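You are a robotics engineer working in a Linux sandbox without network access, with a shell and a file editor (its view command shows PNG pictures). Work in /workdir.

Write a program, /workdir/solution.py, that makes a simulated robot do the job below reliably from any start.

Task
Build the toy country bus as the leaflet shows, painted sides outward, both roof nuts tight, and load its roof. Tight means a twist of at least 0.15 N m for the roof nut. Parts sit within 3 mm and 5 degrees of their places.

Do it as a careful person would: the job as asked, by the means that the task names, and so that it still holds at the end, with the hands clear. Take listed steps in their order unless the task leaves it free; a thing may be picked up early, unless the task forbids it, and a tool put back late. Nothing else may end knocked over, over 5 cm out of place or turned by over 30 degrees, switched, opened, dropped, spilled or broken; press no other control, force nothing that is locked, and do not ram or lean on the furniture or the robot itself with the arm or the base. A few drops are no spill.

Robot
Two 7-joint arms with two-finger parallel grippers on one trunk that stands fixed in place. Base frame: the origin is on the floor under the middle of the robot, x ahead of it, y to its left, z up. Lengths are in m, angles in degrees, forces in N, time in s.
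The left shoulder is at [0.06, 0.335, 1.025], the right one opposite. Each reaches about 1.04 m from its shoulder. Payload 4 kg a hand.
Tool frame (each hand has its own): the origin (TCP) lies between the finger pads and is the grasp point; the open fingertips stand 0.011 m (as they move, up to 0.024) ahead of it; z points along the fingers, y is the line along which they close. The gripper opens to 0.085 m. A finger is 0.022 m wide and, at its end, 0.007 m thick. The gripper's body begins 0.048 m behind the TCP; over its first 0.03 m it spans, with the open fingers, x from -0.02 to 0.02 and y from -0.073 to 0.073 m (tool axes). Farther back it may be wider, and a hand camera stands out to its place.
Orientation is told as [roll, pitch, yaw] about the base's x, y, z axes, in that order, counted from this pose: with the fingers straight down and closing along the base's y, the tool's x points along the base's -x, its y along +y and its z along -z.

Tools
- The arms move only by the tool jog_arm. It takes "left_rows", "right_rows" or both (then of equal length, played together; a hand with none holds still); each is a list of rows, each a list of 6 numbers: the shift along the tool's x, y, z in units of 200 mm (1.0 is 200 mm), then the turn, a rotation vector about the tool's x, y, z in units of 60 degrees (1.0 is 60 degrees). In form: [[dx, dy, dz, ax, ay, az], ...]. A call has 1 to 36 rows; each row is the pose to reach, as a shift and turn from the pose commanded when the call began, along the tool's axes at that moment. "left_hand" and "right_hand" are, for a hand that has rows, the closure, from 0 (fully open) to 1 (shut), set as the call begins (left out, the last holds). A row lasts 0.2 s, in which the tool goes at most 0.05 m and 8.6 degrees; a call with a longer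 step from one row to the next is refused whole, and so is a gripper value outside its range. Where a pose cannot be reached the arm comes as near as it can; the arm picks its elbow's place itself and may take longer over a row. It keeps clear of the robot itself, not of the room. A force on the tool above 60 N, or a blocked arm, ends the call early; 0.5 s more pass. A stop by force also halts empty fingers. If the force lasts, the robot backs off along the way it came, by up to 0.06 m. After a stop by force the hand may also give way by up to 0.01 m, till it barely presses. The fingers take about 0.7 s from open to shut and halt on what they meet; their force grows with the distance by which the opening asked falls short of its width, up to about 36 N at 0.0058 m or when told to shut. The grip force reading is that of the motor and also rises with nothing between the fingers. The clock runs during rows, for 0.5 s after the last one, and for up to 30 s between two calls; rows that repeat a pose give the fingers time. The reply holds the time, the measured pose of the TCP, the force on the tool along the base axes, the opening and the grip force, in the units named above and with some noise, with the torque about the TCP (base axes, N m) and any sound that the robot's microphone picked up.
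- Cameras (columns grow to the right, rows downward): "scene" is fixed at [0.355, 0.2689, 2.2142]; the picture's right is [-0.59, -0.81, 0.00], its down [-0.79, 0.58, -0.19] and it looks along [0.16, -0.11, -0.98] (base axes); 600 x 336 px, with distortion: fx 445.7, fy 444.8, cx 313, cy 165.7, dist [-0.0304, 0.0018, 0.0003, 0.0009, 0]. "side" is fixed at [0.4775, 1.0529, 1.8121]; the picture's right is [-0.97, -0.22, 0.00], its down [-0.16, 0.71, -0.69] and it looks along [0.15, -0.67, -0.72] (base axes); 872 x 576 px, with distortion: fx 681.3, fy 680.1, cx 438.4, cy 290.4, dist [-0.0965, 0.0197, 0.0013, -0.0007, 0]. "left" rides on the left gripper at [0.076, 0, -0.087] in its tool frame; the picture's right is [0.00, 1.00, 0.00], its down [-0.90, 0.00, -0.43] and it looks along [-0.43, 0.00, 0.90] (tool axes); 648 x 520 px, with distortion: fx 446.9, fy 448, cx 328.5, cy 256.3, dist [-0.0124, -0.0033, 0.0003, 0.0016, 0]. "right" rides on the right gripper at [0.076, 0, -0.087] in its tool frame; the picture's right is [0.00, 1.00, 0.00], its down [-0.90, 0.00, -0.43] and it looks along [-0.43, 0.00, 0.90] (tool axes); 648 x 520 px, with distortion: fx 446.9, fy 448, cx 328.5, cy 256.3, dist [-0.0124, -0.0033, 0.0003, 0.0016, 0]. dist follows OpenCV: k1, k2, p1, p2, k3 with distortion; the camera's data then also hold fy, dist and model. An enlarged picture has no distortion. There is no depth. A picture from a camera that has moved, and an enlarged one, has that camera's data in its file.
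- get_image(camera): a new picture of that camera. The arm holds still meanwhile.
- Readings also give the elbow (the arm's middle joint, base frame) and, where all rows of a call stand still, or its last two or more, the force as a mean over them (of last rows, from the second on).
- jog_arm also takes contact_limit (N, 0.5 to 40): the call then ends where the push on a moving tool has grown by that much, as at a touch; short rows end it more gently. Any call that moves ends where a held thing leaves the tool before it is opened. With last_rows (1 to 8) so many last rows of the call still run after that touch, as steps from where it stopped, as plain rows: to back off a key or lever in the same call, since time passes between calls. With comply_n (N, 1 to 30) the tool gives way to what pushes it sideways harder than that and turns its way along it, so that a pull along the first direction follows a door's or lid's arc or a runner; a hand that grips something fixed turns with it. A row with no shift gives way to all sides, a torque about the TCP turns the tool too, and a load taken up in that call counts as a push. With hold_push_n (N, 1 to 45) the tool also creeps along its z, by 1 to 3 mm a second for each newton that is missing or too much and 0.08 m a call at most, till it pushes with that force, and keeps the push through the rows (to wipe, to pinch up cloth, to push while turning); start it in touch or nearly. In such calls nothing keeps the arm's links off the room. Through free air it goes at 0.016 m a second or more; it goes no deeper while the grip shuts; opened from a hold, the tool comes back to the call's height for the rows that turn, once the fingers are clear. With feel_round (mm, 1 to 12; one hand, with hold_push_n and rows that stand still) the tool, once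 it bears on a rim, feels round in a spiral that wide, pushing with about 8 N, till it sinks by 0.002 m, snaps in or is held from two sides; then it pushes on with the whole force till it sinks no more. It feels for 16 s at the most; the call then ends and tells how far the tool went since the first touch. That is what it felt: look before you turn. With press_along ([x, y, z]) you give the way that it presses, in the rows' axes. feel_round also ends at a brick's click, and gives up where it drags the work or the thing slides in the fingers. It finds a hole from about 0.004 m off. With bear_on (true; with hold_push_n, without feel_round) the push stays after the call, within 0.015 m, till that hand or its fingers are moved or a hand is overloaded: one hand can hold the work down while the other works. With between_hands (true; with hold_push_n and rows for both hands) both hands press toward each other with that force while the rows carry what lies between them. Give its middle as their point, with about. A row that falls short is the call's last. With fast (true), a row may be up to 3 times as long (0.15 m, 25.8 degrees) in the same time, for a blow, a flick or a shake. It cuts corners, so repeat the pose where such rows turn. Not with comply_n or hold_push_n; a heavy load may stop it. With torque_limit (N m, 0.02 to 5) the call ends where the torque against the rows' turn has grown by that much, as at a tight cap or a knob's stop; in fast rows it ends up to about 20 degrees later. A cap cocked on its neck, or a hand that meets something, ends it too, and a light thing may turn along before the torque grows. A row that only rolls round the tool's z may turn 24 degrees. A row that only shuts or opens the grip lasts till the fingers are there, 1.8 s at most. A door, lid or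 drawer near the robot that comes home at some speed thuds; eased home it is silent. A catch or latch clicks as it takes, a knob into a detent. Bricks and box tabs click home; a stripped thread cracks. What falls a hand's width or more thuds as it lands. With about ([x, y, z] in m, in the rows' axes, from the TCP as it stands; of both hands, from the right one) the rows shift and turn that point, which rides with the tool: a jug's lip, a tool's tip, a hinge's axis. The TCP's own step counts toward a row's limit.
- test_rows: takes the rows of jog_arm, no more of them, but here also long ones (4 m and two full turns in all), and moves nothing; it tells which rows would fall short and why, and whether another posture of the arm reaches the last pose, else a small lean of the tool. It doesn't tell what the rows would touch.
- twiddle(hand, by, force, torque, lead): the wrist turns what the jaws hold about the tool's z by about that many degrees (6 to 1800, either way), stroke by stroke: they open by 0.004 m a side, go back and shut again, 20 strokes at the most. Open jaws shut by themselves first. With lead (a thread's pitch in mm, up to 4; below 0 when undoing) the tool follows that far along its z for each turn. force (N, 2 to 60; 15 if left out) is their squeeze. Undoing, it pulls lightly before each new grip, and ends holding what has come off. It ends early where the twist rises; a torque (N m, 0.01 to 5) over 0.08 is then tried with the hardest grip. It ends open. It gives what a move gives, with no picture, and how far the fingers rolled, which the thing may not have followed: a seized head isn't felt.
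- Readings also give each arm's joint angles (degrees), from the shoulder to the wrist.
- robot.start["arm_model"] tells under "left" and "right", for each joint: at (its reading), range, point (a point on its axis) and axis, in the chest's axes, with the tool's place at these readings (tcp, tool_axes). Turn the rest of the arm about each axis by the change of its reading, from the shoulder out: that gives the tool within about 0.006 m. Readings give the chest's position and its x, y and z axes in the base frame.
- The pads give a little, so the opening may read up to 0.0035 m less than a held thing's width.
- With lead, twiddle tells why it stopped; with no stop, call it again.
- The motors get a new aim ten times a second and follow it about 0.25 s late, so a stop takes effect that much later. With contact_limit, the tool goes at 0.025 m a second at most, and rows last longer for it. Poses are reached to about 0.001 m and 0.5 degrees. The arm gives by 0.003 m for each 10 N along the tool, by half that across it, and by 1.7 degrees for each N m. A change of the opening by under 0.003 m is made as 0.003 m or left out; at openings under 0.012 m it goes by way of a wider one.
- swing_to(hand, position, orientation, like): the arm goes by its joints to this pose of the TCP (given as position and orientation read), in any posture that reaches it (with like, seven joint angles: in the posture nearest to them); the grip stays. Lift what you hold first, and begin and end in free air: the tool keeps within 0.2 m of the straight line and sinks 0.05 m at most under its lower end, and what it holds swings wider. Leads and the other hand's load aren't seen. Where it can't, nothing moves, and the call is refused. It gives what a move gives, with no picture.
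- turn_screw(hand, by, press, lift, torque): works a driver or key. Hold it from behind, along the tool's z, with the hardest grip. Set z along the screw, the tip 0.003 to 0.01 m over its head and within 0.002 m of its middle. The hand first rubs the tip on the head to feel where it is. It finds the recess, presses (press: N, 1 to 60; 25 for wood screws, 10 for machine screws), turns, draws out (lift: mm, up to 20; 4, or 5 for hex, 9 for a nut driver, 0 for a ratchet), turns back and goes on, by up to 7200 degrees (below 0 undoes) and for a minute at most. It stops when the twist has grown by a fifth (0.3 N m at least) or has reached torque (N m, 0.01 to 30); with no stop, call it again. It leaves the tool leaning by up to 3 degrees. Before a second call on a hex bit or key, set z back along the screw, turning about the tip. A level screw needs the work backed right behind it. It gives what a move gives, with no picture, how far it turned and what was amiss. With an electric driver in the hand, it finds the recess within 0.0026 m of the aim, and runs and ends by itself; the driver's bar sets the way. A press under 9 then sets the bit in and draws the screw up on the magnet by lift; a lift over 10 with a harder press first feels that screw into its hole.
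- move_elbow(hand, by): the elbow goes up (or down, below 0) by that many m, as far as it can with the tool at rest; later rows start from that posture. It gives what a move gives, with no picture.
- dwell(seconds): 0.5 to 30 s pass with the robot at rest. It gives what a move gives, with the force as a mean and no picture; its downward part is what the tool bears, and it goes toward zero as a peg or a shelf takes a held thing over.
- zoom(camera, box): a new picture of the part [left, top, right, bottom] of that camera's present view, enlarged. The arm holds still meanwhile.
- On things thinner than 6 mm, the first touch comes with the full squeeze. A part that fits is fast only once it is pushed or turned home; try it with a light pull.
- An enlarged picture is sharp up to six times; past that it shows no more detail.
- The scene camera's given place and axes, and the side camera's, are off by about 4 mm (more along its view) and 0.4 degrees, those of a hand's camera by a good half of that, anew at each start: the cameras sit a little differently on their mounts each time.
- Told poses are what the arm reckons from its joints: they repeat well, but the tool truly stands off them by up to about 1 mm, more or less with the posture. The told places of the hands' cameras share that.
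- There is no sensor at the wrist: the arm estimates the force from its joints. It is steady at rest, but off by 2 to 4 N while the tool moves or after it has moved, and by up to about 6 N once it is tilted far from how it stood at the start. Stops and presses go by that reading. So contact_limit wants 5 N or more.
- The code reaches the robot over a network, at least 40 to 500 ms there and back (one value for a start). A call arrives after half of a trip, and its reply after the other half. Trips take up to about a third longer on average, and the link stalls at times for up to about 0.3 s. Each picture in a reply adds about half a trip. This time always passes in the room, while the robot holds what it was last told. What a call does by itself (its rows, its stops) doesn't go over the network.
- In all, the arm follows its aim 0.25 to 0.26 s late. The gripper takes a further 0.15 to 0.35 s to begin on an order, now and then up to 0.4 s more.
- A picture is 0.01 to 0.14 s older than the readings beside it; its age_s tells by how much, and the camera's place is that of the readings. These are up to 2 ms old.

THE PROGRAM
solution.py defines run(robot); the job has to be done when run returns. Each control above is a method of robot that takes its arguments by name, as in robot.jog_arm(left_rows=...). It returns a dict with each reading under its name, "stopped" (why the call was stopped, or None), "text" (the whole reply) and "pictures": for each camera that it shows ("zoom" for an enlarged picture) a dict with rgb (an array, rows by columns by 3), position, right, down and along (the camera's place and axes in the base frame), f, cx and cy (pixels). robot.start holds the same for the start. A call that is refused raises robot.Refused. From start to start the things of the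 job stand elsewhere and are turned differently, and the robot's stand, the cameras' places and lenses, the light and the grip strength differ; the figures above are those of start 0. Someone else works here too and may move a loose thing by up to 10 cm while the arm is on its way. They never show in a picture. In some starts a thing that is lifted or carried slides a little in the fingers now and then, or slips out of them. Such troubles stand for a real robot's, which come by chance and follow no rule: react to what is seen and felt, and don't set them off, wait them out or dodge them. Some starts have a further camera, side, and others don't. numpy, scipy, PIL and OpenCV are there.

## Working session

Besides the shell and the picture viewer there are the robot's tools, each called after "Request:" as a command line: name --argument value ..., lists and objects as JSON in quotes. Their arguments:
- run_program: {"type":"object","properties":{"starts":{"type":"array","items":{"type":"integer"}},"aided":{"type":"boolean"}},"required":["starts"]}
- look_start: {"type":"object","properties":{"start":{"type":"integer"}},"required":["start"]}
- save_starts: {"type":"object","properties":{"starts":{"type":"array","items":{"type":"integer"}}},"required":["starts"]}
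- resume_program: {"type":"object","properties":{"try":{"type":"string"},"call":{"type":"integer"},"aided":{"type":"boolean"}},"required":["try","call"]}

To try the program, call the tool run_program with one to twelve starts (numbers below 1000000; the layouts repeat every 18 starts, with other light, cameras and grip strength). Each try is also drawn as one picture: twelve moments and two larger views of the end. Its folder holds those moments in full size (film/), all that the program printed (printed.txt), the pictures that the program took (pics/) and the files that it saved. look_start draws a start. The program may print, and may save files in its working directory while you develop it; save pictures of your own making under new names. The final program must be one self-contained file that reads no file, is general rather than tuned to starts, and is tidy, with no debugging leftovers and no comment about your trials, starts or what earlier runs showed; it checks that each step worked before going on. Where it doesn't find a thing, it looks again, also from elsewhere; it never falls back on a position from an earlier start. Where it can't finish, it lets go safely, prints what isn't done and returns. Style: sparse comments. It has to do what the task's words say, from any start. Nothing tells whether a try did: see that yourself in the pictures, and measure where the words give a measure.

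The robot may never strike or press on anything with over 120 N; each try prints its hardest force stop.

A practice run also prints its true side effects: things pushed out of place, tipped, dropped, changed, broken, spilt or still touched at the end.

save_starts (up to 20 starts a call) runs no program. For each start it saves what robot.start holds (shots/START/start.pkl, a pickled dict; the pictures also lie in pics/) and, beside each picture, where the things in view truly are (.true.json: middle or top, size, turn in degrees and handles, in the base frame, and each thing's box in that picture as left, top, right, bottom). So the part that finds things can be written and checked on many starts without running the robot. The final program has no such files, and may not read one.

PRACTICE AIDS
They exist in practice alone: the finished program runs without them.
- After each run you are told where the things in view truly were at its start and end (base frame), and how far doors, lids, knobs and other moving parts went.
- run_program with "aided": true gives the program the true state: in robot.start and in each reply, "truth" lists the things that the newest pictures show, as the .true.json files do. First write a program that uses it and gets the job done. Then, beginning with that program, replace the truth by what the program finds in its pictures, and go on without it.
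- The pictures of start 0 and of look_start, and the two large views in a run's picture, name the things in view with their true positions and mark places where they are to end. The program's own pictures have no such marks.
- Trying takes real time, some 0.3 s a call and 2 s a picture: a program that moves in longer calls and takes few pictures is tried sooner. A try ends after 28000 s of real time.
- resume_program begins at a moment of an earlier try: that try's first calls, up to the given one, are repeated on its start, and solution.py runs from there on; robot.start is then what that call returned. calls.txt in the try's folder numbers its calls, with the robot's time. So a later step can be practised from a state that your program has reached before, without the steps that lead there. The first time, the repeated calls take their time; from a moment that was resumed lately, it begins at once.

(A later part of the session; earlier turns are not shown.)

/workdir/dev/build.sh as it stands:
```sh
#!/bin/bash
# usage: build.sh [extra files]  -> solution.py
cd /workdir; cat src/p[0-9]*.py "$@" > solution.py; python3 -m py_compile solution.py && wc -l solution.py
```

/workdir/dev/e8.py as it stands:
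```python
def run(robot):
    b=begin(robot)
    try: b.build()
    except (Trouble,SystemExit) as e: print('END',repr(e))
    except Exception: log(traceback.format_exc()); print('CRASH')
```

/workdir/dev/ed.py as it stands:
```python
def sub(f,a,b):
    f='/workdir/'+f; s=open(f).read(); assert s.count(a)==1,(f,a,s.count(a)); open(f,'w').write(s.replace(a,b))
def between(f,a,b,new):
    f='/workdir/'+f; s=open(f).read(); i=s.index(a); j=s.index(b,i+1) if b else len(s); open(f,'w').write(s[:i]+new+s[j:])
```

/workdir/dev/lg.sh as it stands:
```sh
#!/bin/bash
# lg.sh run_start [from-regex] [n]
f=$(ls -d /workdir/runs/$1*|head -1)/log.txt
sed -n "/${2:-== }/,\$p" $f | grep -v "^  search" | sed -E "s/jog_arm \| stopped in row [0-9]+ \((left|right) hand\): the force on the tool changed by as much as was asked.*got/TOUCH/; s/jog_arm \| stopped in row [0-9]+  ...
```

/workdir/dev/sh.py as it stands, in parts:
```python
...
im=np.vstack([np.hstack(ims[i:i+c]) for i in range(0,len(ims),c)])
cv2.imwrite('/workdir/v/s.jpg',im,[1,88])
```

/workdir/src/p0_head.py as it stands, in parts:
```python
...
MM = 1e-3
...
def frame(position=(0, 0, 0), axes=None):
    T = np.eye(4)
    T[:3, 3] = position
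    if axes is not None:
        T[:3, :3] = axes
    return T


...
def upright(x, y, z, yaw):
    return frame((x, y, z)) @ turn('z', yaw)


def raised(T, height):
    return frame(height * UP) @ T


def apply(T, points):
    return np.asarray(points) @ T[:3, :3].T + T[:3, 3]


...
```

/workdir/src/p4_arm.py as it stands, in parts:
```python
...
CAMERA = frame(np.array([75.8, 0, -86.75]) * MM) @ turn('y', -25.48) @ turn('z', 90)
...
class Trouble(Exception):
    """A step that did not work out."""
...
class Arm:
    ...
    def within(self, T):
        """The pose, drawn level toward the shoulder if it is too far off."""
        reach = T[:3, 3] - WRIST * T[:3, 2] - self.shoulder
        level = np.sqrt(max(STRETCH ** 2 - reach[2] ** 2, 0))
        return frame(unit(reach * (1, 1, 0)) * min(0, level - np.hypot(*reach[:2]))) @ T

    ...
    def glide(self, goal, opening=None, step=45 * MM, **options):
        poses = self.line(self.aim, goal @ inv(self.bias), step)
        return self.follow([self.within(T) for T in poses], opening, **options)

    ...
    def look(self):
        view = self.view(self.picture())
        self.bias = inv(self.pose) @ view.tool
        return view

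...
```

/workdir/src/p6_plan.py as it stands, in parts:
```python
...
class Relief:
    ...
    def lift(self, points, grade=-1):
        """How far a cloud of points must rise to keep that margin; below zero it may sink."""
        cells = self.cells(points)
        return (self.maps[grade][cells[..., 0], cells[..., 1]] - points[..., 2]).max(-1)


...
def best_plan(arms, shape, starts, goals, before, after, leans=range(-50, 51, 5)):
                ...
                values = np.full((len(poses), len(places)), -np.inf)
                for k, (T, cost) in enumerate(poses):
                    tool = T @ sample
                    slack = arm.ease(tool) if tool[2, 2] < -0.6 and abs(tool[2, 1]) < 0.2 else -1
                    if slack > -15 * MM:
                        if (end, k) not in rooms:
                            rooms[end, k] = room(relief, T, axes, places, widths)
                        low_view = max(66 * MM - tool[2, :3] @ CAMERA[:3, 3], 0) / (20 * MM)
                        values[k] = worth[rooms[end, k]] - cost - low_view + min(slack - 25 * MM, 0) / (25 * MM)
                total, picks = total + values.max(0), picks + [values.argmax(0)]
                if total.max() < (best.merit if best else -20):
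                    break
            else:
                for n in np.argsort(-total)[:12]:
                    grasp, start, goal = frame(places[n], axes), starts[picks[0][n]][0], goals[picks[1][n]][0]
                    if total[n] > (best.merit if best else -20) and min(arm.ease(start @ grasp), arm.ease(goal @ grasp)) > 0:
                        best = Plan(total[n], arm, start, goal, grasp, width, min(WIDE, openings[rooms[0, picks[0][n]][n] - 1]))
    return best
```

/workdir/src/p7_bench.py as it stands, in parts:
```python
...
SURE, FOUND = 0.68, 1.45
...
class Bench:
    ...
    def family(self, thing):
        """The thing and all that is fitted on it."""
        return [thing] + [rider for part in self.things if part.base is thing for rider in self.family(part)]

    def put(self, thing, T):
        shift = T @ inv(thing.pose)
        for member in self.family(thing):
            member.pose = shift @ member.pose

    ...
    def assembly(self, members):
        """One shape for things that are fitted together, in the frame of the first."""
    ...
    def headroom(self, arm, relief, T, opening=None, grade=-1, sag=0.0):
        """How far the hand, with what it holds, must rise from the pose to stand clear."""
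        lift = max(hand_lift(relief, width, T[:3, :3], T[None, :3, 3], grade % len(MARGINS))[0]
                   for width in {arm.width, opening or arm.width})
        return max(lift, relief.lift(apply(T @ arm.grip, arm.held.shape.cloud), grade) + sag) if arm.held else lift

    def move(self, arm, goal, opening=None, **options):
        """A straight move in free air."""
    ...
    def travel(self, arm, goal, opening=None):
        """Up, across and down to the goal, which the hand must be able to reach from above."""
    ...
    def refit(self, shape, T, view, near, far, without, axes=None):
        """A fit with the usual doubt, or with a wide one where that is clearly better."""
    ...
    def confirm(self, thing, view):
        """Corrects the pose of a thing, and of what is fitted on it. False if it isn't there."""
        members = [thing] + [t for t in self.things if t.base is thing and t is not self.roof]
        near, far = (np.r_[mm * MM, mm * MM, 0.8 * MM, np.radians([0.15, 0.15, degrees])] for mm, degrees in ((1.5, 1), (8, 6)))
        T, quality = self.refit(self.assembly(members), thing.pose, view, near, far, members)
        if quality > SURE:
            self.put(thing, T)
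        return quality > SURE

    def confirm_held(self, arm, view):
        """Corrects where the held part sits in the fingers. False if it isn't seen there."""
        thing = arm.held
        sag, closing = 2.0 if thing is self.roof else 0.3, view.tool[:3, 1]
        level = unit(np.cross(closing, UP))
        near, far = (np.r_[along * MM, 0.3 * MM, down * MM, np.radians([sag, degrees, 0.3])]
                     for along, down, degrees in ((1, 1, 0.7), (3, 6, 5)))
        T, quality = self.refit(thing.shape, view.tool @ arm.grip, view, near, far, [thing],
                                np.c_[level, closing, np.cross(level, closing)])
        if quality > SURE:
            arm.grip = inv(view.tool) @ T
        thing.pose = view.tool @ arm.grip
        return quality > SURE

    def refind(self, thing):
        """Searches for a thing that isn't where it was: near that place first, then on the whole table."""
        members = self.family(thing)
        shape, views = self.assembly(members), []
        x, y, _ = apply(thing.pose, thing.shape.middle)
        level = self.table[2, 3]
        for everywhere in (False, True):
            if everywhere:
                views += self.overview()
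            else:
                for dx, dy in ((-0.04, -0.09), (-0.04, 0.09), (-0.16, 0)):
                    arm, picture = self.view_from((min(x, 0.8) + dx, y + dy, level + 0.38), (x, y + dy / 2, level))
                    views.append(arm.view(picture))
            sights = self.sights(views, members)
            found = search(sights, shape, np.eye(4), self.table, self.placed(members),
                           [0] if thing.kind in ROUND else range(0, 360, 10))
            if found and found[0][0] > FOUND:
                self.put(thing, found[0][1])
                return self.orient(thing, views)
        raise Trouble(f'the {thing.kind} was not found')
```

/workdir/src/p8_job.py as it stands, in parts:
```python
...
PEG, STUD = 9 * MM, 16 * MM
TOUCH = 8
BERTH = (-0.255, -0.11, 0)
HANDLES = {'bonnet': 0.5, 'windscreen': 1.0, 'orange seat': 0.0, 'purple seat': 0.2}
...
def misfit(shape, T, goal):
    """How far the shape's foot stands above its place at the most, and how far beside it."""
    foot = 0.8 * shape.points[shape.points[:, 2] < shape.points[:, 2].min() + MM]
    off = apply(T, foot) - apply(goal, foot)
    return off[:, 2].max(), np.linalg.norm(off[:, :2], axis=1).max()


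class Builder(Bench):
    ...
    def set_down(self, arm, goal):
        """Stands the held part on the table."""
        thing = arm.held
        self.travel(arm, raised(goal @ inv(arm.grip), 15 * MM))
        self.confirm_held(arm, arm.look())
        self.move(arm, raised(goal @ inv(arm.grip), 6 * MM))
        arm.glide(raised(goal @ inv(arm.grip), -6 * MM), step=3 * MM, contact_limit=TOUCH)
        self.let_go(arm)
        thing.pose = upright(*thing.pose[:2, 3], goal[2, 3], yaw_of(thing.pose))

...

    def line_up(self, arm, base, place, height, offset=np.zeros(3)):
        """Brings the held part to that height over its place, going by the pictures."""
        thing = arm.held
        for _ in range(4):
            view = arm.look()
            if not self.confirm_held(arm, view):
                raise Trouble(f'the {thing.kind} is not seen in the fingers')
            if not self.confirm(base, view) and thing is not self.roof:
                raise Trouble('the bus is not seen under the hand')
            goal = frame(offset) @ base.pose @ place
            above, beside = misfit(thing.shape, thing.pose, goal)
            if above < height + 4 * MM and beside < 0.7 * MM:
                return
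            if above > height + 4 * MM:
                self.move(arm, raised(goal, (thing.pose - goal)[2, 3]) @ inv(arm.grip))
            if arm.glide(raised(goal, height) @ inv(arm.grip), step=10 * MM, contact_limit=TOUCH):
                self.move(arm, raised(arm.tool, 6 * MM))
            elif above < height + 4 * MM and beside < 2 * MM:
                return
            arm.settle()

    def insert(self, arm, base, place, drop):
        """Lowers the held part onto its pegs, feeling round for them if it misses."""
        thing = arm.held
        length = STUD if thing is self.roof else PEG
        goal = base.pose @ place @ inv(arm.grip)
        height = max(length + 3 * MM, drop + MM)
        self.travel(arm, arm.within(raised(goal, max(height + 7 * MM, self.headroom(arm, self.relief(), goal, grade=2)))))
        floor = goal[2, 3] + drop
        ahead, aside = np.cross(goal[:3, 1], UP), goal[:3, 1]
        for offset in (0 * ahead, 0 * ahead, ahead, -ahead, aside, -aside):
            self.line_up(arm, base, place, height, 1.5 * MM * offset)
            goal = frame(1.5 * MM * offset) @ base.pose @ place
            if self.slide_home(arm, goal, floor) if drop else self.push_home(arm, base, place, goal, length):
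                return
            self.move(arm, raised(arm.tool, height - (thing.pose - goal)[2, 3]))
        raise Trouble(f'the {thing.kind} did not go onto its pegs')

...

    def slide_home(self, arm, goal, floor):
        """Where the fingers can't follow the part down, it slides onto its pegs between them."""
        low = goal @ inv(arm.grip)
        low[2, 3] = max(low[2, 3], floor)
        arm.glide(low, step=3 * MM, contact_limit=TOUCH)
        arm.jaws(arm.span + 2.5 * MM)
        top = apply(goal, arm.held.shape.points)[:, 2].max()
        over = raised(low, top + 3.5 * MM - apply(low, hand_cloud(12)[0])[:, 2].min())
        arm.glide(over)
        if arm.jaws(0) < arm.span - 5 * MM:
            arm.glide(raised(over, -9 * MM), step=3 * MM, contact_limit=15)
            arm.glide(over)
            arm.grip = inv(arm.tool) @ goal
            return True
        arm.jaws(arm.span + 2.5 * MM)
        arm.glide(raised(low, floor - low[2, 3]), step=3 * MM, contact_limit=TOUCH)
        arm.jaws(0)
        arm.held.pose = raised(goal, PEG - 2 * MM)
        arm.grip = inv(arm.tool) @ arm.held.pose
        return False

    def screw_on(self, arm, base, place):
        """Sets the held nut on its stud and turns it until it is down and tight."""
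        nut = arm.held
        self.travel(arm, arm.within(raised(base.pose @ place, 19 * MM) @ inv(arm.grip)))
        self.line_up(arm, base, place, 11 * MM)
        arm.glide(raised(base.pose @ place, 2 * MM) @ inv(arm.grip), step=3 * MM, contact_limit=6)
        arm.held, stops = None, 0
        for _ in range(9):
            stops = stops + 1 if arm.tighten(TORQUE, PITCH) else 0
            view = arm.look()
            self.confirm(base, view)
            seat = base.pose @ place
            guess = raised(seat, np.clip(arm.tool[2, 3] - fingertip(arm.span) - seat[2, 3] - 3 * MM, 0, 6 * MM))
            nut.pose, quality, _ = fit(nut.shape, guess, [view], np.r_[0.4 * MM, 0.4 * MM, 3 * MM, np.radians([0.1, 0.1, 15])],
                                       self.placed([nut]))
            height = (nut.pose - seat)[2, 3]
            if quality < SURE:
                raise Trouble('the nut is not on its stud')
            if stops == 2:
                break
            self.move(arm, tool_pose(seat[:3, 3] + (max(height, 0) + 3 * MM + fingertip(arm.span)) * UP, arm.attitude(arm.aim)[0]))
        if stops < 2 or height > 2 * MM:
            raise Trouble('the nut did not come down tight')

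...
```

```bash
cd /workdir/dev; export OMP_NUM_THREADS=1 OPENBLAS_NUM_THREADS=1; python3 - <<'EOF'
from ed import *
f='src/p7_bench.py'
between(f,'''        members = [thing] + [t for t''','''    def confirm_held''','''        members = self.family(thing)
        shape = self.assembly(members)
        near, far = (np.r_[mm * MM, mm * MM, 0.8 * MM, np.radians([0.15, 0.15]), min(mm * MM / shape.radius, np.radians(degrees))]
                     for mm, degrees in ((1.5, 1.5), (8, 8)))
        T, quality = self.refit(shape, thing.pose, view, near, far, members)
        if quality > SURE:
            self.put(thing, T)
        return quality > SURE

''')
sub(f,'''        shift = T @ inv(thing.pose)
        for member in self.family(thing):''','''        """Gives the thing a new pose; all that is joined to it goes along."""
        shift = T @ inv(thing.pose)
        for member in self.family(self.chassis if thing.base else thing):''')
f='src/p8_job.py'
sub(f,'''            if not self.confirm(base, view) and thing is not self.roof:
''','''            if thing is not self.roof and not self.confirm(base, view):
''')
between(f,'''    def insert(self''','''    def slide_home''','''    def hover(self, arm, goal, height):
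        """Carries the held part over the goal, or a little aside where something tall is close."""
        relief = self.relief()
        poses = [goal @ frame((x * MM, 0, 0)) @ inv(arm.grip) for x in (0, 8, -8)]
        heights = [max(height, self.headroom(arm, relief, T, grade=3)) for T in poses]
        k = np.argmin(np.add(heights, (0, 30 * MM, 30 * MM)))
        self.travel(arm, arm.within(raised(poses[k], heights[k])))

    def insert(self, arm, base, place, drop):
        """Lowers the held part onto its pegs, trying round about them if it misses."""
        thing = arm.held
        height = max((STUD if thing is self.roof else PEG) + 3 * MM, drop + MM)
        floor = (base.pose @ place @ inv(arm.grip))[2, 3] + drop
        self.hover(arm, base.pose @ place, height + 7 * MM)
        swivel = np.degrees(1.5 * MM / thing.shape.radius)
        for x, y, yaw in ((0, 0, 0), (0, 0, 0), (1.5, 0, 0), (-1.5, 0, 0), (0, 1.5, 0), (0, -1.5, 0), (0, 0, swivel), (0, 0, -swivel)):
            aim = place @ upright(x * MM, y * MM, 0, yaw)
            self.line_up(arm, base, aim, height)
            if self.slide_home(arm, base.pose @ aim, floor) if drop else self.lower_home(arm, base, aim):
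                return
            self.move(arm, raised(arm.tool, max(height - (thing.pose - base.pose @ place)[2, 3], 4 * MM)))
        raise Trouble(f'the {thing.kind} did not go onto its pegs')

    def lower_home(self, arm, base, place):
        """The pegs need no push, and a push on an overhang would tip the bus."""
        arm.glide(raised(base.pose @ place, MM) @ inv(arm.grip), step=2 * MM, contact_limit=TOUCH)
        view = arm.look()
        seen = self.confirm_held(arm, view) and (arm.held is self.roof or self.confirm(base, view))
        return seen and misfit(arm.held.shape, arm.held.pose, base.pose @ place)[0] < 4.5 * MM

''')
sub(f,'''    def line_up(self, arm, base, place, height, offset=np.zeros(3)):''','''    def line_up(self, arm, base, place, height):''')
sub(f,'''            goal = frame(offset) @ base.pose @ place
''','''            goal = base.pose @ place
''')
sub(f,'''            if above > height + 4 * MM:
                self.move(arm, raised(goal, (thing.pose - goal)[2, 3]) @ inv(arm.grip))
''','''            if above > height + 4 * MM or beside > 3 * MM:
                self.move(arm, raised(goal, max(height, (thing.pose - goal)[2, 3])) @ inv(arm.grip))
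''')
sub(f,'''TOUCH = 8
''','''TOUCH = 6
''')
sub(f,"step=3 * MM, contact_limit=6)","step=3 * MM, contact_limit=TOUCH)")
sub(f,"        self.travel(arm, arm.within(raised(base.pose @ place, 19 * MM) @ inv(arm.grip)))\n","        self.hover(arm, base.pose @ place, 18 * MM)\n")
f='src/p6_plan.py'
sub(f,'''                        values[k] = worth[rooms[end, k]] - cost - low_view + min(slack - 25 * MM, 0) / (25 * MM)
''','''                        sight_line = np.linspace(apply(T, (0, 0, 15 * MM)), (tool @ CAMERA)[:3, 3], 30)
                        blind = end and relief.lift(sight_line, 0) > 0
                        values[k] = worth[rooms[end, k]] - cost - low_view - blind + min(slack - 25 * MM, 0) / (25 * MM)
''')
EOF
python3 dry.py -v 0 | cut -c1-150; grep "^==" ../runs/017_start47/log.txt | tail -4
```

```text
layout 0 22
   bonnet m3.9 left w56 o68 at (0 0 30) yaw 152>178 lean (-5 -9) ease 179 36 (646 225)>(781 196)
   bonnet m3.4 left w55 o67 at (0 0 30) yaw 178>190 lean (-0 -10) ease 36 72 (781 196)>(740 194)
   grille m3.6 left w68 o80 at (-5 0 34) yaw 274>280 lean (0 -0) ease 164 36 (589 509)>(733 230)
   tailboard m3.1 left w16 o28 at (0 -8 93) yaw 176>190 lean (-2 -35) ease 30 34 (593 385)>(782 -47)
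   windscreen m3.1 left w12 o24 at (0 -2 98) yaw 193>190 lean (2 -10) ease 180 42 (598 462)>(746 157)
   board m3.7 left w12 o24 at (0 0 35) yaw 269>280 lean (0 -0) ease 76 152 (578 141)>(566 476)
   board m4.0 left w12 o24 at (0 0 27) yaw 271>280 lean (0 -0) ease 55 129 (614 70)>(638 476)
   bonnet m3.4 left w56 o68 at (0 0 31) yaw 280>292 lean (-5 -1) ease 32 37 (740 194)>(675 197)
   green seat m2.5 left w74 o85 at (15 0 38) yaw 94>112 lean (-5 -0) ease 30 45 (627 -77)>(704 126)
   orange seat m3.6 right w8 o20 at (9 -5 58) yaw 186>202 lean (2 -20) ease 103 40 (586 -228)>(720 87)
   purple seat m3.7 left w8 o20 at (9 -2 49) yaw 154>202 lean (-7 -13) ease 61 30 (614 -153)>(735 48)
   teal seat m2.0 left w74 o85 at (12 0 38) yaw 107>112 lean (-24 -7) ease 16 38 (581 -297)>(751 9)
   sack m3.9 right w48 o60 at (0 0 26) yaw 189>202 lean (0 -0) ease 58 191 (696 -144)>(578 -280)
   orange seat m3.8 left w8 o20 at (9 -2 56) yaw 202>180 lean (4 -9) ease 41 89 (720 87)>(615 -26)
   board m2.3 left w12 o24 at (-5 0 35) yaw 280>90 lean (5 1) ease 144 13 (566 476)>(660 -49)
   board m2.8 left w12 o24 at (5 0 35) yaw 100>90 lean (0 -0) ease 125 71 (638 476)>(570 -49)
   roof m3.7 left w6 o18 at (-0 -53 36) yaw 81>90 lean (0 -0) ease 58 61 (772 416)>(615 -42)
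   nut m2.0 right w25 o37 at (-2 0 28) yaw 155>270 lean (-2 -5) ease 22 101 (780 -398)>(674 -400)
   nut m1.9 right w25 o37 at (0 0 26) yaw 270>270 lean (0 -0) ease 104 13 (674 -400)>(615 55)
   nut m0.9 right w25 o37 at (-2 0 30) yaw 184>90 lean (1 -20) ease 18 108 (869 -250)>(674 -400)
   nut m2.3 right w25 o37 at (0 0 26) yaw 270>270 lean (0 -0) ease 104 101 (674 -400)>(615 -152)
   ladder m3.1 right w38 o50 at (8 0 95) yaw 94>90 lean (10 1) ease 155 108 (569 -371)>(641 -185)
   crest m3.0 left w12 o24 at (0 0 39) yaw 214>180 lean (0 -0) ease 185 73 (586 320)>(615 80)
   wheel m2.3 right w44 o56 at (-0 0 26) yaw 66>270 lean (9 -4) ease 26 68 (779 -258)>(615 -108)
   churn m3.1 right w27 o39 at (-5 0 30) yaw 187>150 lean (3 -25) ease 40 150 (860 -157)>(593 -54)
   suitcase m3.9 right w20 o32 at (-0 0 40) yaw 278>270 lean (0 -0) ease 112 42 (667 -311)>(639 -56)
   oranges m2.4 right w32 o44 at (5 0 31) yaw 80>90 lean (15 -3) ease 101 59 (671 -236)>(637 4)
   sack m3.8 right w48 o60 at (0 2 37) yaw 202>180 lean (-2 5) ease 162 30 (578 -280)>(593 4)
   takes 28 34s ['bonnet', 'board', 'orange seat', 'sack', 'nut']
== #324 t514 cpu84 roof
== #347 t544 cpu87 nut
== #377 t773 cpu89 nut
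== #405 t994 cpu90 ladder
```

```bash
cd /workdir; dev/build.sh dev/hook.py dev/e8.py
```

```text
1575 solution.py
```

Request:
run_program --starts '[41,47]'

```text
start 41: the program ran to its end; ended at 963 s after 431 calls; force stops 1, the hardest at 76 N; side effects: bus roof is still touched; bus nut is still touched; bus grille does not stay where it was left; picture: runs/018_start41/film.png
truly, at the start (base frame, m): bus chassis middle [0.753, 0.087, 0.769], turned -95.0 degrees; radiator grille middle [0.605, 0.516, 0.761], turned -104.0 degrees; bus bonnet middle [0.577, 0.217, 0.76], turned -87.0 degrees; windscreen frame middle [0.615, 0.449, 0.792], turned -96.0 degrees; bus tailboard middle [0.589, 0.385, 0.792], turned -86.0 degrees; green bus seat middle [0.576, -0.096, 0.765], turned -91.0 degrees; orange bus seat middle [0.621, -0.236, 0.765], turned -89.0 degrees; purple bus seat middle [0.593, -0.17, 0.765], turned -73.0 degrees; teal bus seat middle [0.621, -0.286, 0.765], turned -101.0 degrees; bus side board middle [0.573, 0.06, 0.751], turned -94.0 degrees; bus side board middle [0.645, 0.055, 0.751], turned -92.0 degrees; bus roof middle [0.751, 0.436, 0.751], turned -86.0 degrees; roof crest middle [0.613, 0.335, 0.751], turned -88.0 degrees; bus ladder middle [0.568, -0.381, 0.792], turned -62.0 degrees; toy coffee sack middle [0.705, -0.168, 0.755], turned -70.0 degrees; toy orange load middle [0.704, -0.274, 0.754], turned -99.0 degrees
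truly, at the end (base frame, m): bus chassis middle [0.647, -0.243, 0.781], turned -87.0 degrees; radiator grille middle [0.641, -0.079, 0.823], turned -87.0 degrees; bus bonnet middle [0.643, -0.12, 0.823], turned -88.0 degrees; windscreen frame middle [0.646, -0.16, 0.854], turned -87.0 degrees; bus tailboard middle [0.658, -0.364, 0.854], turned -88.0 degrees; green bus seat middle [0.647, -0.196, 0.827], turned -87.0 degrees; orange bus seat middle [0.65, -0.238, 0.827], turned -87.0 degrees; purple bus seat middle [0.652, -0.28, 0.827], turned -87.0 degrees; teal bus seat middle [0.654, -0.322, 0.827], turned -87.0 degrees; bus side board middle [0.694, -0.258, 0.81], turned 93.0 degrees; bus side board middle [0.605, -0.263, 0.816], turned -87.0 degrees; bus roof middle [0.655, -0.254, 0.901], turned -86.0 degrees; roof crest middle [0.613, 0.335, 0.751], turned -88.0 degrees; bus ladder middle [0.568, -0.381, 0.792], turned -62.0 degrees; toy coffee sack middle [0.617, -0.283, 0.756], turned -88.0 degrees; toy orange load middle [0.722, -0.354, 0.754], turned -70.0 degrees
END Trouble('the right arm was stopped: stopped in row 4 (right hand): the force on the tool passed its limit at 76 N (the readings are from after the stop); the commanded pose is now the measured one')

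start 47: the program ran to its end; ended at 1184 s after 553 calls; force stops 0; side effects: none; picture: runs/018_start47/film.png
truly, at the start (base frame, m): bus chassis middle [0.755, 0.089, 0.769], turned -91.0 degrees; radiator grille middle [0.606, 0.548, 0.761], turned -98.0 degrees; bus bonnet middle [0.634, 0.206, 0.76], turned -82.0 degrees; windscreen frame middle [0.597, 0.443, 0.792], turned -90.0 degrees; bus tailboard middle [0.622, 0.4, 0.792], turned -86.0 degrees; green bus seat middle [0.599, -0.091, 0.765], turned -75.0 degrees; orange bus seat middle [0.593, -0.232, 0.765], turned -93.0 degrees; purple bus seat middle [0.598, -0.174, 0.765], turned -94.0 degrees; teal bus seat middle [0.584, -0.295, 0.765], turned -102.0 degrees; bus side board middle [0.551, 0.119, 0.751], turned -90.0 degrees; bus side board middle [0.599, 0.053, 0.751], turned -85.0 degrees; bus roof middle [0.759, 0.438, 0.751], turned -86.0 degrees; roof crest middle [0.623, 0.293, 0.751], turned -115.0 degrees; bus ladder middle [0.609, -0.378, 0.792], turned -74.0 degrees; toy coffee sack middle [0.694, -0.174, 0.755], turned -79.0 degrees; toy orange load middle [0.692, -0.277, 0.754], turned -91.0 degrees
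truly, at the end (base frame, m): bus chassis middle [0.62, -0.024, 0.769], turned -90.0 degrees; radiator grille middle [0.62, 0.14, 0.811], turned -90.0 degrees; bus bonnet middle [0.62, 0.098, 0.81], turned -89.0 degrees; windscreen frame middle [0.62, 0.059, 0.842], turned -91.0 degrees; bus tailboard middle [0.621, -0.146, 0.842], turned -90.0 degrees; green bus seat middle [0.621, 0.022, 0.815], turned -90.0 degrees; orange bus seat middle [0.62, -0.02, 0.815], turned -90.0 degrees; purple bus seat middle [0.621, -0.062, 0.815], turned -90.0 degrees; teal bus seat middle [0.621, -0.104, 0.815], turned -90.0 degrees; bus side board middle [0.576, -0.042, 0.801], turned -90.0 degrees; bus side board middle [0.666, -0.042, 0.801], turned 90.0 degrees; bus roof middle [0.621, -0.035, 0.889], turned -89.0 degrees; roof crest middle [0.619, 0.086, 0.898], turned -90.0 degrees; bus ladder middle [0.647, -0.179, 0.842], turned -90.0 degrees; toy coffee sack middle [0.598, 0.01, 0.902], turned -90.0 degrees; toy orange load middle [0.642, 0.011, 0.901], turned -89.0 degrees
```

View /workdir/runs/018_start47/film.png

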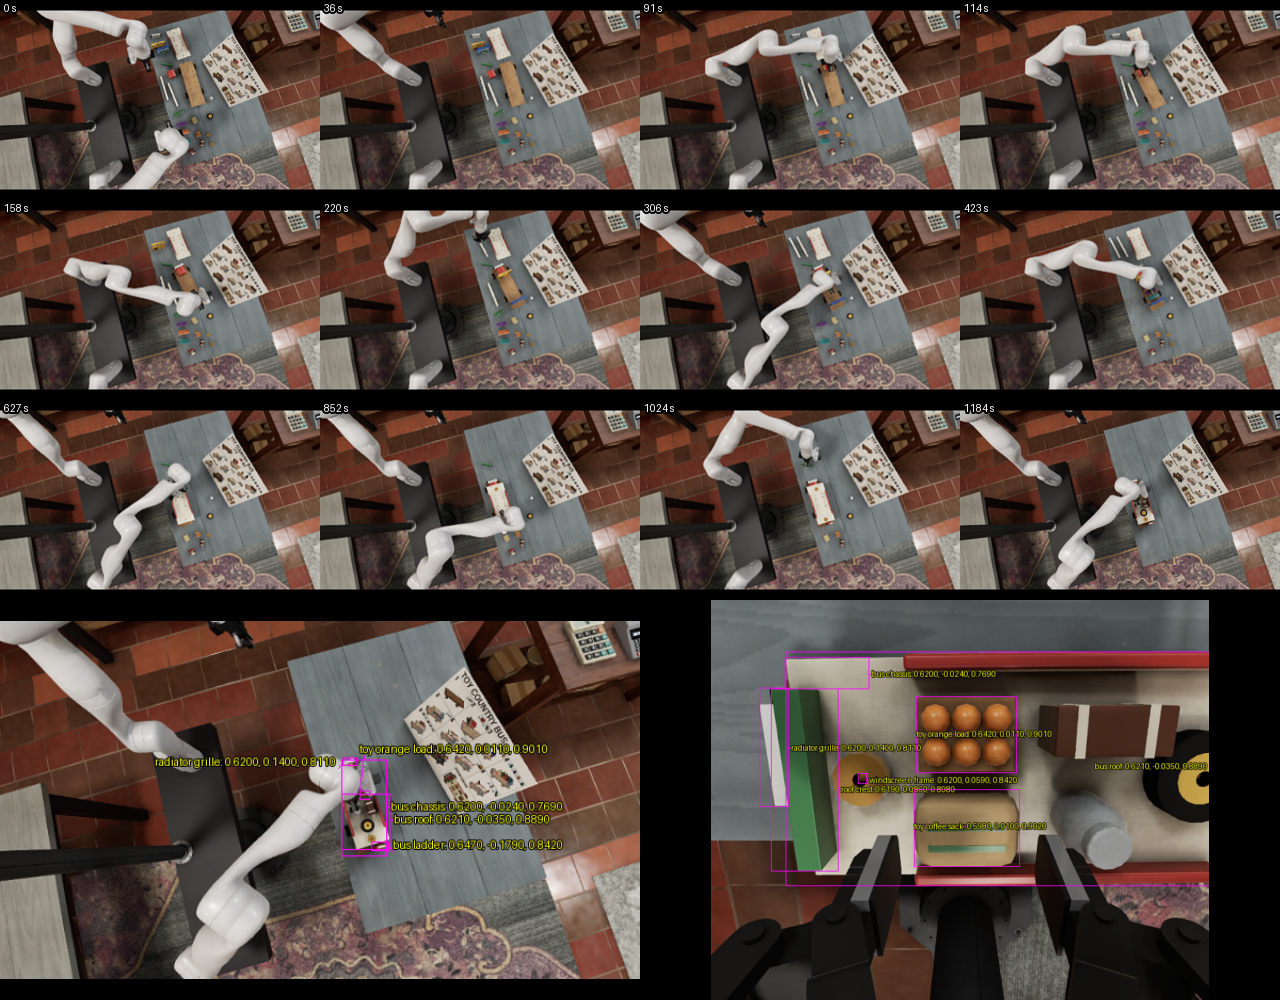

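```bash
cd /workdir; W=170 dev/lg.sh 018_start41 "== .*roof" 90 | sed -E 's/twiddle \| //' | tail -62
```

```text
 #346 fit chassis q0.87 (0.2 -0.2 0.2)(0.0 0.0 -0.0)
 #346 fit roof q0.93 (-0.5 0.2 0.2)(0.2 -0.1 0.5)
 misfit check (0.6 1.5)
== #346 t485 cpu84 nut
 #346 t485 take nut m1.0 right w25 o37 at (-0.0 0.0 26.5) yaw 176>210 lean (-0.0 0.0) ease 2 12 from (782.1 -288.7) to (616.0 59.5)
 #350 fit nut q0.88 (0.1 0.6 0.4)(-0.0 0.0 -0.0)
 misfit take (0.4 0.6)
 #354 gripped 24.1 (-0.7 0.0 0.6)(0.0 0.1 0.0)
 #358 fit nut held q0.97 (-0.0 -0.0 0.2)(-0.1 0.1 0.0)
 #358 fit roof q0.89 (-1.2 -1.9 1.0)(0.0 -0.0 0.0)
 misfit line_up (17.6 1.0)
 #361 fit nut held q0.94 (0.0 0.0 0.0)(-0.1 0.1 -0.0)
 #361 fit roof q0.91 (0.2 -0.1 0.2)(-0.0 -0.0 -0.0)
 misfit line_up (10.6 0.3)
 #362 TOUCH [[-2.5, 0.3, 1.6]]
 #363 fingers rolled: 880.0 / strokes: 6 [[-2.2, -0.7, 0.7]]
 #364 fit roof q0.92 (0.3 0.3 -0.5)(-0.0 0.0 0.2)
 #366 fingers rolled: 720.0 / strokes: 5 [[-1.4, 0.8, 1.0]]
 #367 fit roof q0.91 (-0.4 -0.1 0.0)(-0.0 0.0 -0.1)
 #369 fingers rolled: 553.0 / strokes: 6 / stopped: the twist at the wrist rose to the torque asked for [[-3.1, -0.9, -0.5]]
 #370 fit roof q0.91 (0.3 -0.5 0.3)(0.0 0.0 0.4)
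 #372 fingers rolled: 2.0 / strokes: 2 / stopped: the twist at the wrist rose to the torque asked for [[-0.4, -0.2, 0.4]]
 #373 fit roof q0.92 (0.0 -0.2 -0.1)(-0.0 -0.0 0.1)
 #375 fit roof q0.93 (-0.1 0.3 0.1)(-0.0 -0.0 0.0)
 #375 fit nut q0.96 (0.4 0.1 0.0)(-0.0 0.1 0.0)
 misfit check (0.0 0.4)
== #375 t712 cpu86 nut
 #375 t712 take nut m1.8 right w25 o37 at (-2.5 0.0 28.5) yaw 179>91 lean (-0.4 -15.0) ease 27 97 from (842.2 -355.9) to (686.7 -352.3)
 #378 fit nut q0.92 (-0.3 0.6 0.3)(0.0 0.0 -0.0)
 misfit take (0.3 0.7)
 #382 gripped 24.1 (-0.6 0.0 -0.6)(0.0 -0.3 0.0)
 #386 fit nut held q0.99 (0.0 -0.5 -0.0)(0.1 0.0 -0.0)
 #388 TOUCH [[-1.2, 0.6, 0.6]]
 #389 t732 take nut m2.3 right w25 o37 at (0.0 0.0 26.5) yaw 271>271 lean (0.0 -0.0) ease 97 100 from (687.2 -352.5) to (617.6 -149.8)
 #393 fit nut q0.94 (-0.3 -0.9 0.3)(-0.0 -0.0 -0.0)
 misfit take (0.3 1.0)
 #397 gripped 24.1 (0.3 0.0 -1.0)(0.0 0.0 0.0)
 #401 fit nut held q0.97 (-0.0 0.3 -0.0)(-0.2 -0.0 0.0)
 #401 fit roof q0.97 (0.9 -0.5 -0.6)(0.0 0.0 0.0)
 misfit line_up (17.3 1.9)
 #404 fit nut held q0.98 (-0.0 0.1 0.1)(-0.1 -0.0 -0.0)
 #404 fit roof q0.97 (-0.0 0.1 -0.0)(-0.0 0.0 0.0)
 misfit line_up (11.0 0.3)
 #405 TOUCH [[-0.7, -0.1, 0.1]]
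 #406 fingers rolled: 970.0 / strokes: 6 [[-0.4, 1.1, -0.9]]
 #407 fit roof q0.93 (0.5 0.3 0.5)(-0.0 0.0 -0.0)
 #409 fingers rolled: 720.0 / strokes: 5 [[-1.6, 1.2, -1.1]]
 #410 fit roof q0.93 (-0.3 -0.0 0.1)(0.0 0.0 -0.2)
 #412 fingers rolled: 490.0 / strokes: 5 / stopped: the twist at the wrist rose to the torque asked for [[-1.7, 0.3, 0.3]]
 #413 fit roof q0.95 (-0.4 -0.0 -0.1)(0.0 0.0 0.4)
 #415 fingers rolled: 2.0 / strokes: 2 / stopped: the twist at the wrist rose to the torque asked for [[-1.9, -0.6, -0.4]]
 #416 fit roof q0.97 (0.1 -0.0 0.1)(0.0 0.0 0.0)
PRINT Trying again: the nut did not come down tight.
 #416 t945 take nut m2.3 right w25 o37 at (-0.0 0.0 26.5) yaw 271>271 lean (0.0 -0.0) ease 98 99 from (618.3 -149.9) to (618.8 -149.9)
 #419 fit nut q0.90 (-0.3 0.6 -0.5)(0.0 0.0 0.0)
 misfit take (-0.5 0.7)
 #423 gripped 26.0 (-0.2 0.0 0.1)(0.0 -0.1 0.0)
 #427 fit nut held q0.95 (-0.0 0.4 -0.5)(-0.3 -0.0 0.0)
 #427 fit roof q0.62 (-3.2 -0.8 0.4)(-0.0 0.0 -1.7)
PRINT Trying again: the bus is not seen under the hand.
 #431 jog_arm | stops so far: 1, the hardest at 76 N / stopped in row 4 (right hand): the force on the tool passed its limit at 76 N (the readings are from after the stop
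PRINT END Trouble('the right arm was stopped: stopped in row 4 (right hand): the force on the tool passed its limit at 76 N (the readings are from after the stop); the co
```

```bash
cd /workdir; for r in 014_start0 013_start2 013_start7 017_start48 017_start45; do echo $r $(ls runs/$r/pics | grep png | tail -32 | tr '\n' ' ' | sed 's/.png//g'); grep -E "REFIND|^==" runs/$r/log.txt | tail -5 | tr '\n' ';'; echo; done; grep -c . runs/014_start0/calls.txt; cat runs/014_start0/pics/351*.json | head -c 600
```

```text
014_start0 247_left 249_left 251_left 255_left 259_left 268_left 270_left 272_left 275_left 281_right 289_right 298_left 306_left 311_left 320_left 323_left 327_left 333_left 337_left 346_left 349_left 351_left 353_left 355_left 357_left 359_left 362_right 365_right 367_right 369_right 371_right 374_left
== #203 t312 cpu77 purple seat;== #221 t341 cpu79 teal seat;== #269 t418 cpu86 board;== #294 t452 cpu88 board; #304 REFIND board;
013_start2 210_left 218_left 222_left 225_left 229_left 238_left 245_left 254_left 262_right 270_right 279_left 289_left 293_left 303_left 306_left 308_left 310_left 313_right 317_left 319_left 322_left 324_left 326_left 329_left 332_right 335_left 337_left 341_left 343_left 345_left 347_left 350_right
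== #176 t281 cpu61 teal seat;== #253 t399 cpu68 board; #263 REFIND board; #281 REFIND board; #298 REFIND board;
013_start7 207_right 210_right 215_right 223_right 227_right 230_right 235_left 243_left 246_left 248_left 252_left 255_left 260_left 268_left 274_left 283_left 291_right 300_right 308_left 318_left 322_left 333_left 335_left 337_left 339_left 342_left 344_left 346_left 349_right 351_right 353_right 355_right
== #164 t247 cpu61 orange seat;== #182 t271 cpu63 purple seat;== #200 t293 cpu65 teal seat;== #282 t408 cpu73 board; #292 REFIND board;
017_start48 650_left 652_left 654_left 656_left 659_right 661_right 663_right 665_right 668_right 672_right 674_right 678_right 681_left 683_left 685_left 687_left 690_right 692_right 694_right 696_right 699_right 703_right 705_right 708_right 711_left 714_left 716_left 718_left 721_right 723_right 725_right 727_right
== #436 t821 cpu102 nut;== #479 t1054 cpu104 ladder; #585 REFIND ladder; #615 REFIND ladder; #645 REFIND ladder;
017_start45 526_left 528_left 530_left 532_left 534_left 536_left 539_left 542_right 544_right 553_right 556_right 558_right 560_right 562_right 565_right 567_right 569_right 571_right 573_right 576_right 578_right 580_right 582_right 584_right 586_right 588_right 590_right 593_right 595_right 597_right 600_right 607_right
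== #246 t367 cpu78 purple seat;== #267 t390 cpu80 teal seat;== #301 t440 cpu86 board;== #327 t475 cpu88 board;== #352 t511 cpu89 roof;
333
{"position": [0.4065, 0.4786, 1.1194], "right": [0.7979, 0.4964, 0.3422], "down": [0.4585, -0.8681, 0.1903], "along": [0.3915, 0.0051, -0.9201], "f": 446.9, "cx": 328.5, "cy": 256.3, "fy": 448.0, "dist": [-0.0124, -0.0033, 0.0003, 0.0016, 0], "model": "radial", "age_s": 0.116}
```

```bash
cd /workdir; cat > dev/ps.py <<'EOF'
import sys,cv2,numpy as np,glob,os
# usage: ps.py run:n ... -> v/s.jpg
ims=[]
for a in sys.argv[1:]:
    if ':' in a: run,a=a.split(':')
    f=glob.glob(f'/workdir/runs/{run}/pics/{int(a):03d}_*.png')[0]
    im=cv2.resize(cv2.imread(f),(648,520)); cv2.putText(im,run+' '+os.path.basename(f),(5,20),0,0.6,(0,255,255),2); ims.append(im)
c=2 if len(ims)<=4 else 3
while len(ims)%c: ims.append(ims[0]*0)
cv2.imwrite('/workdir/v/s.jpg',np.vstack([np.hstack(ims[i:i+c]) for i in range(0,len(ims),c)]),[1,88])
EOF
python3 dev/ps.py 014_start0:346 349 013_start2:345 013_start7:335 017_start48:703 705
```

```text
(no output)
```

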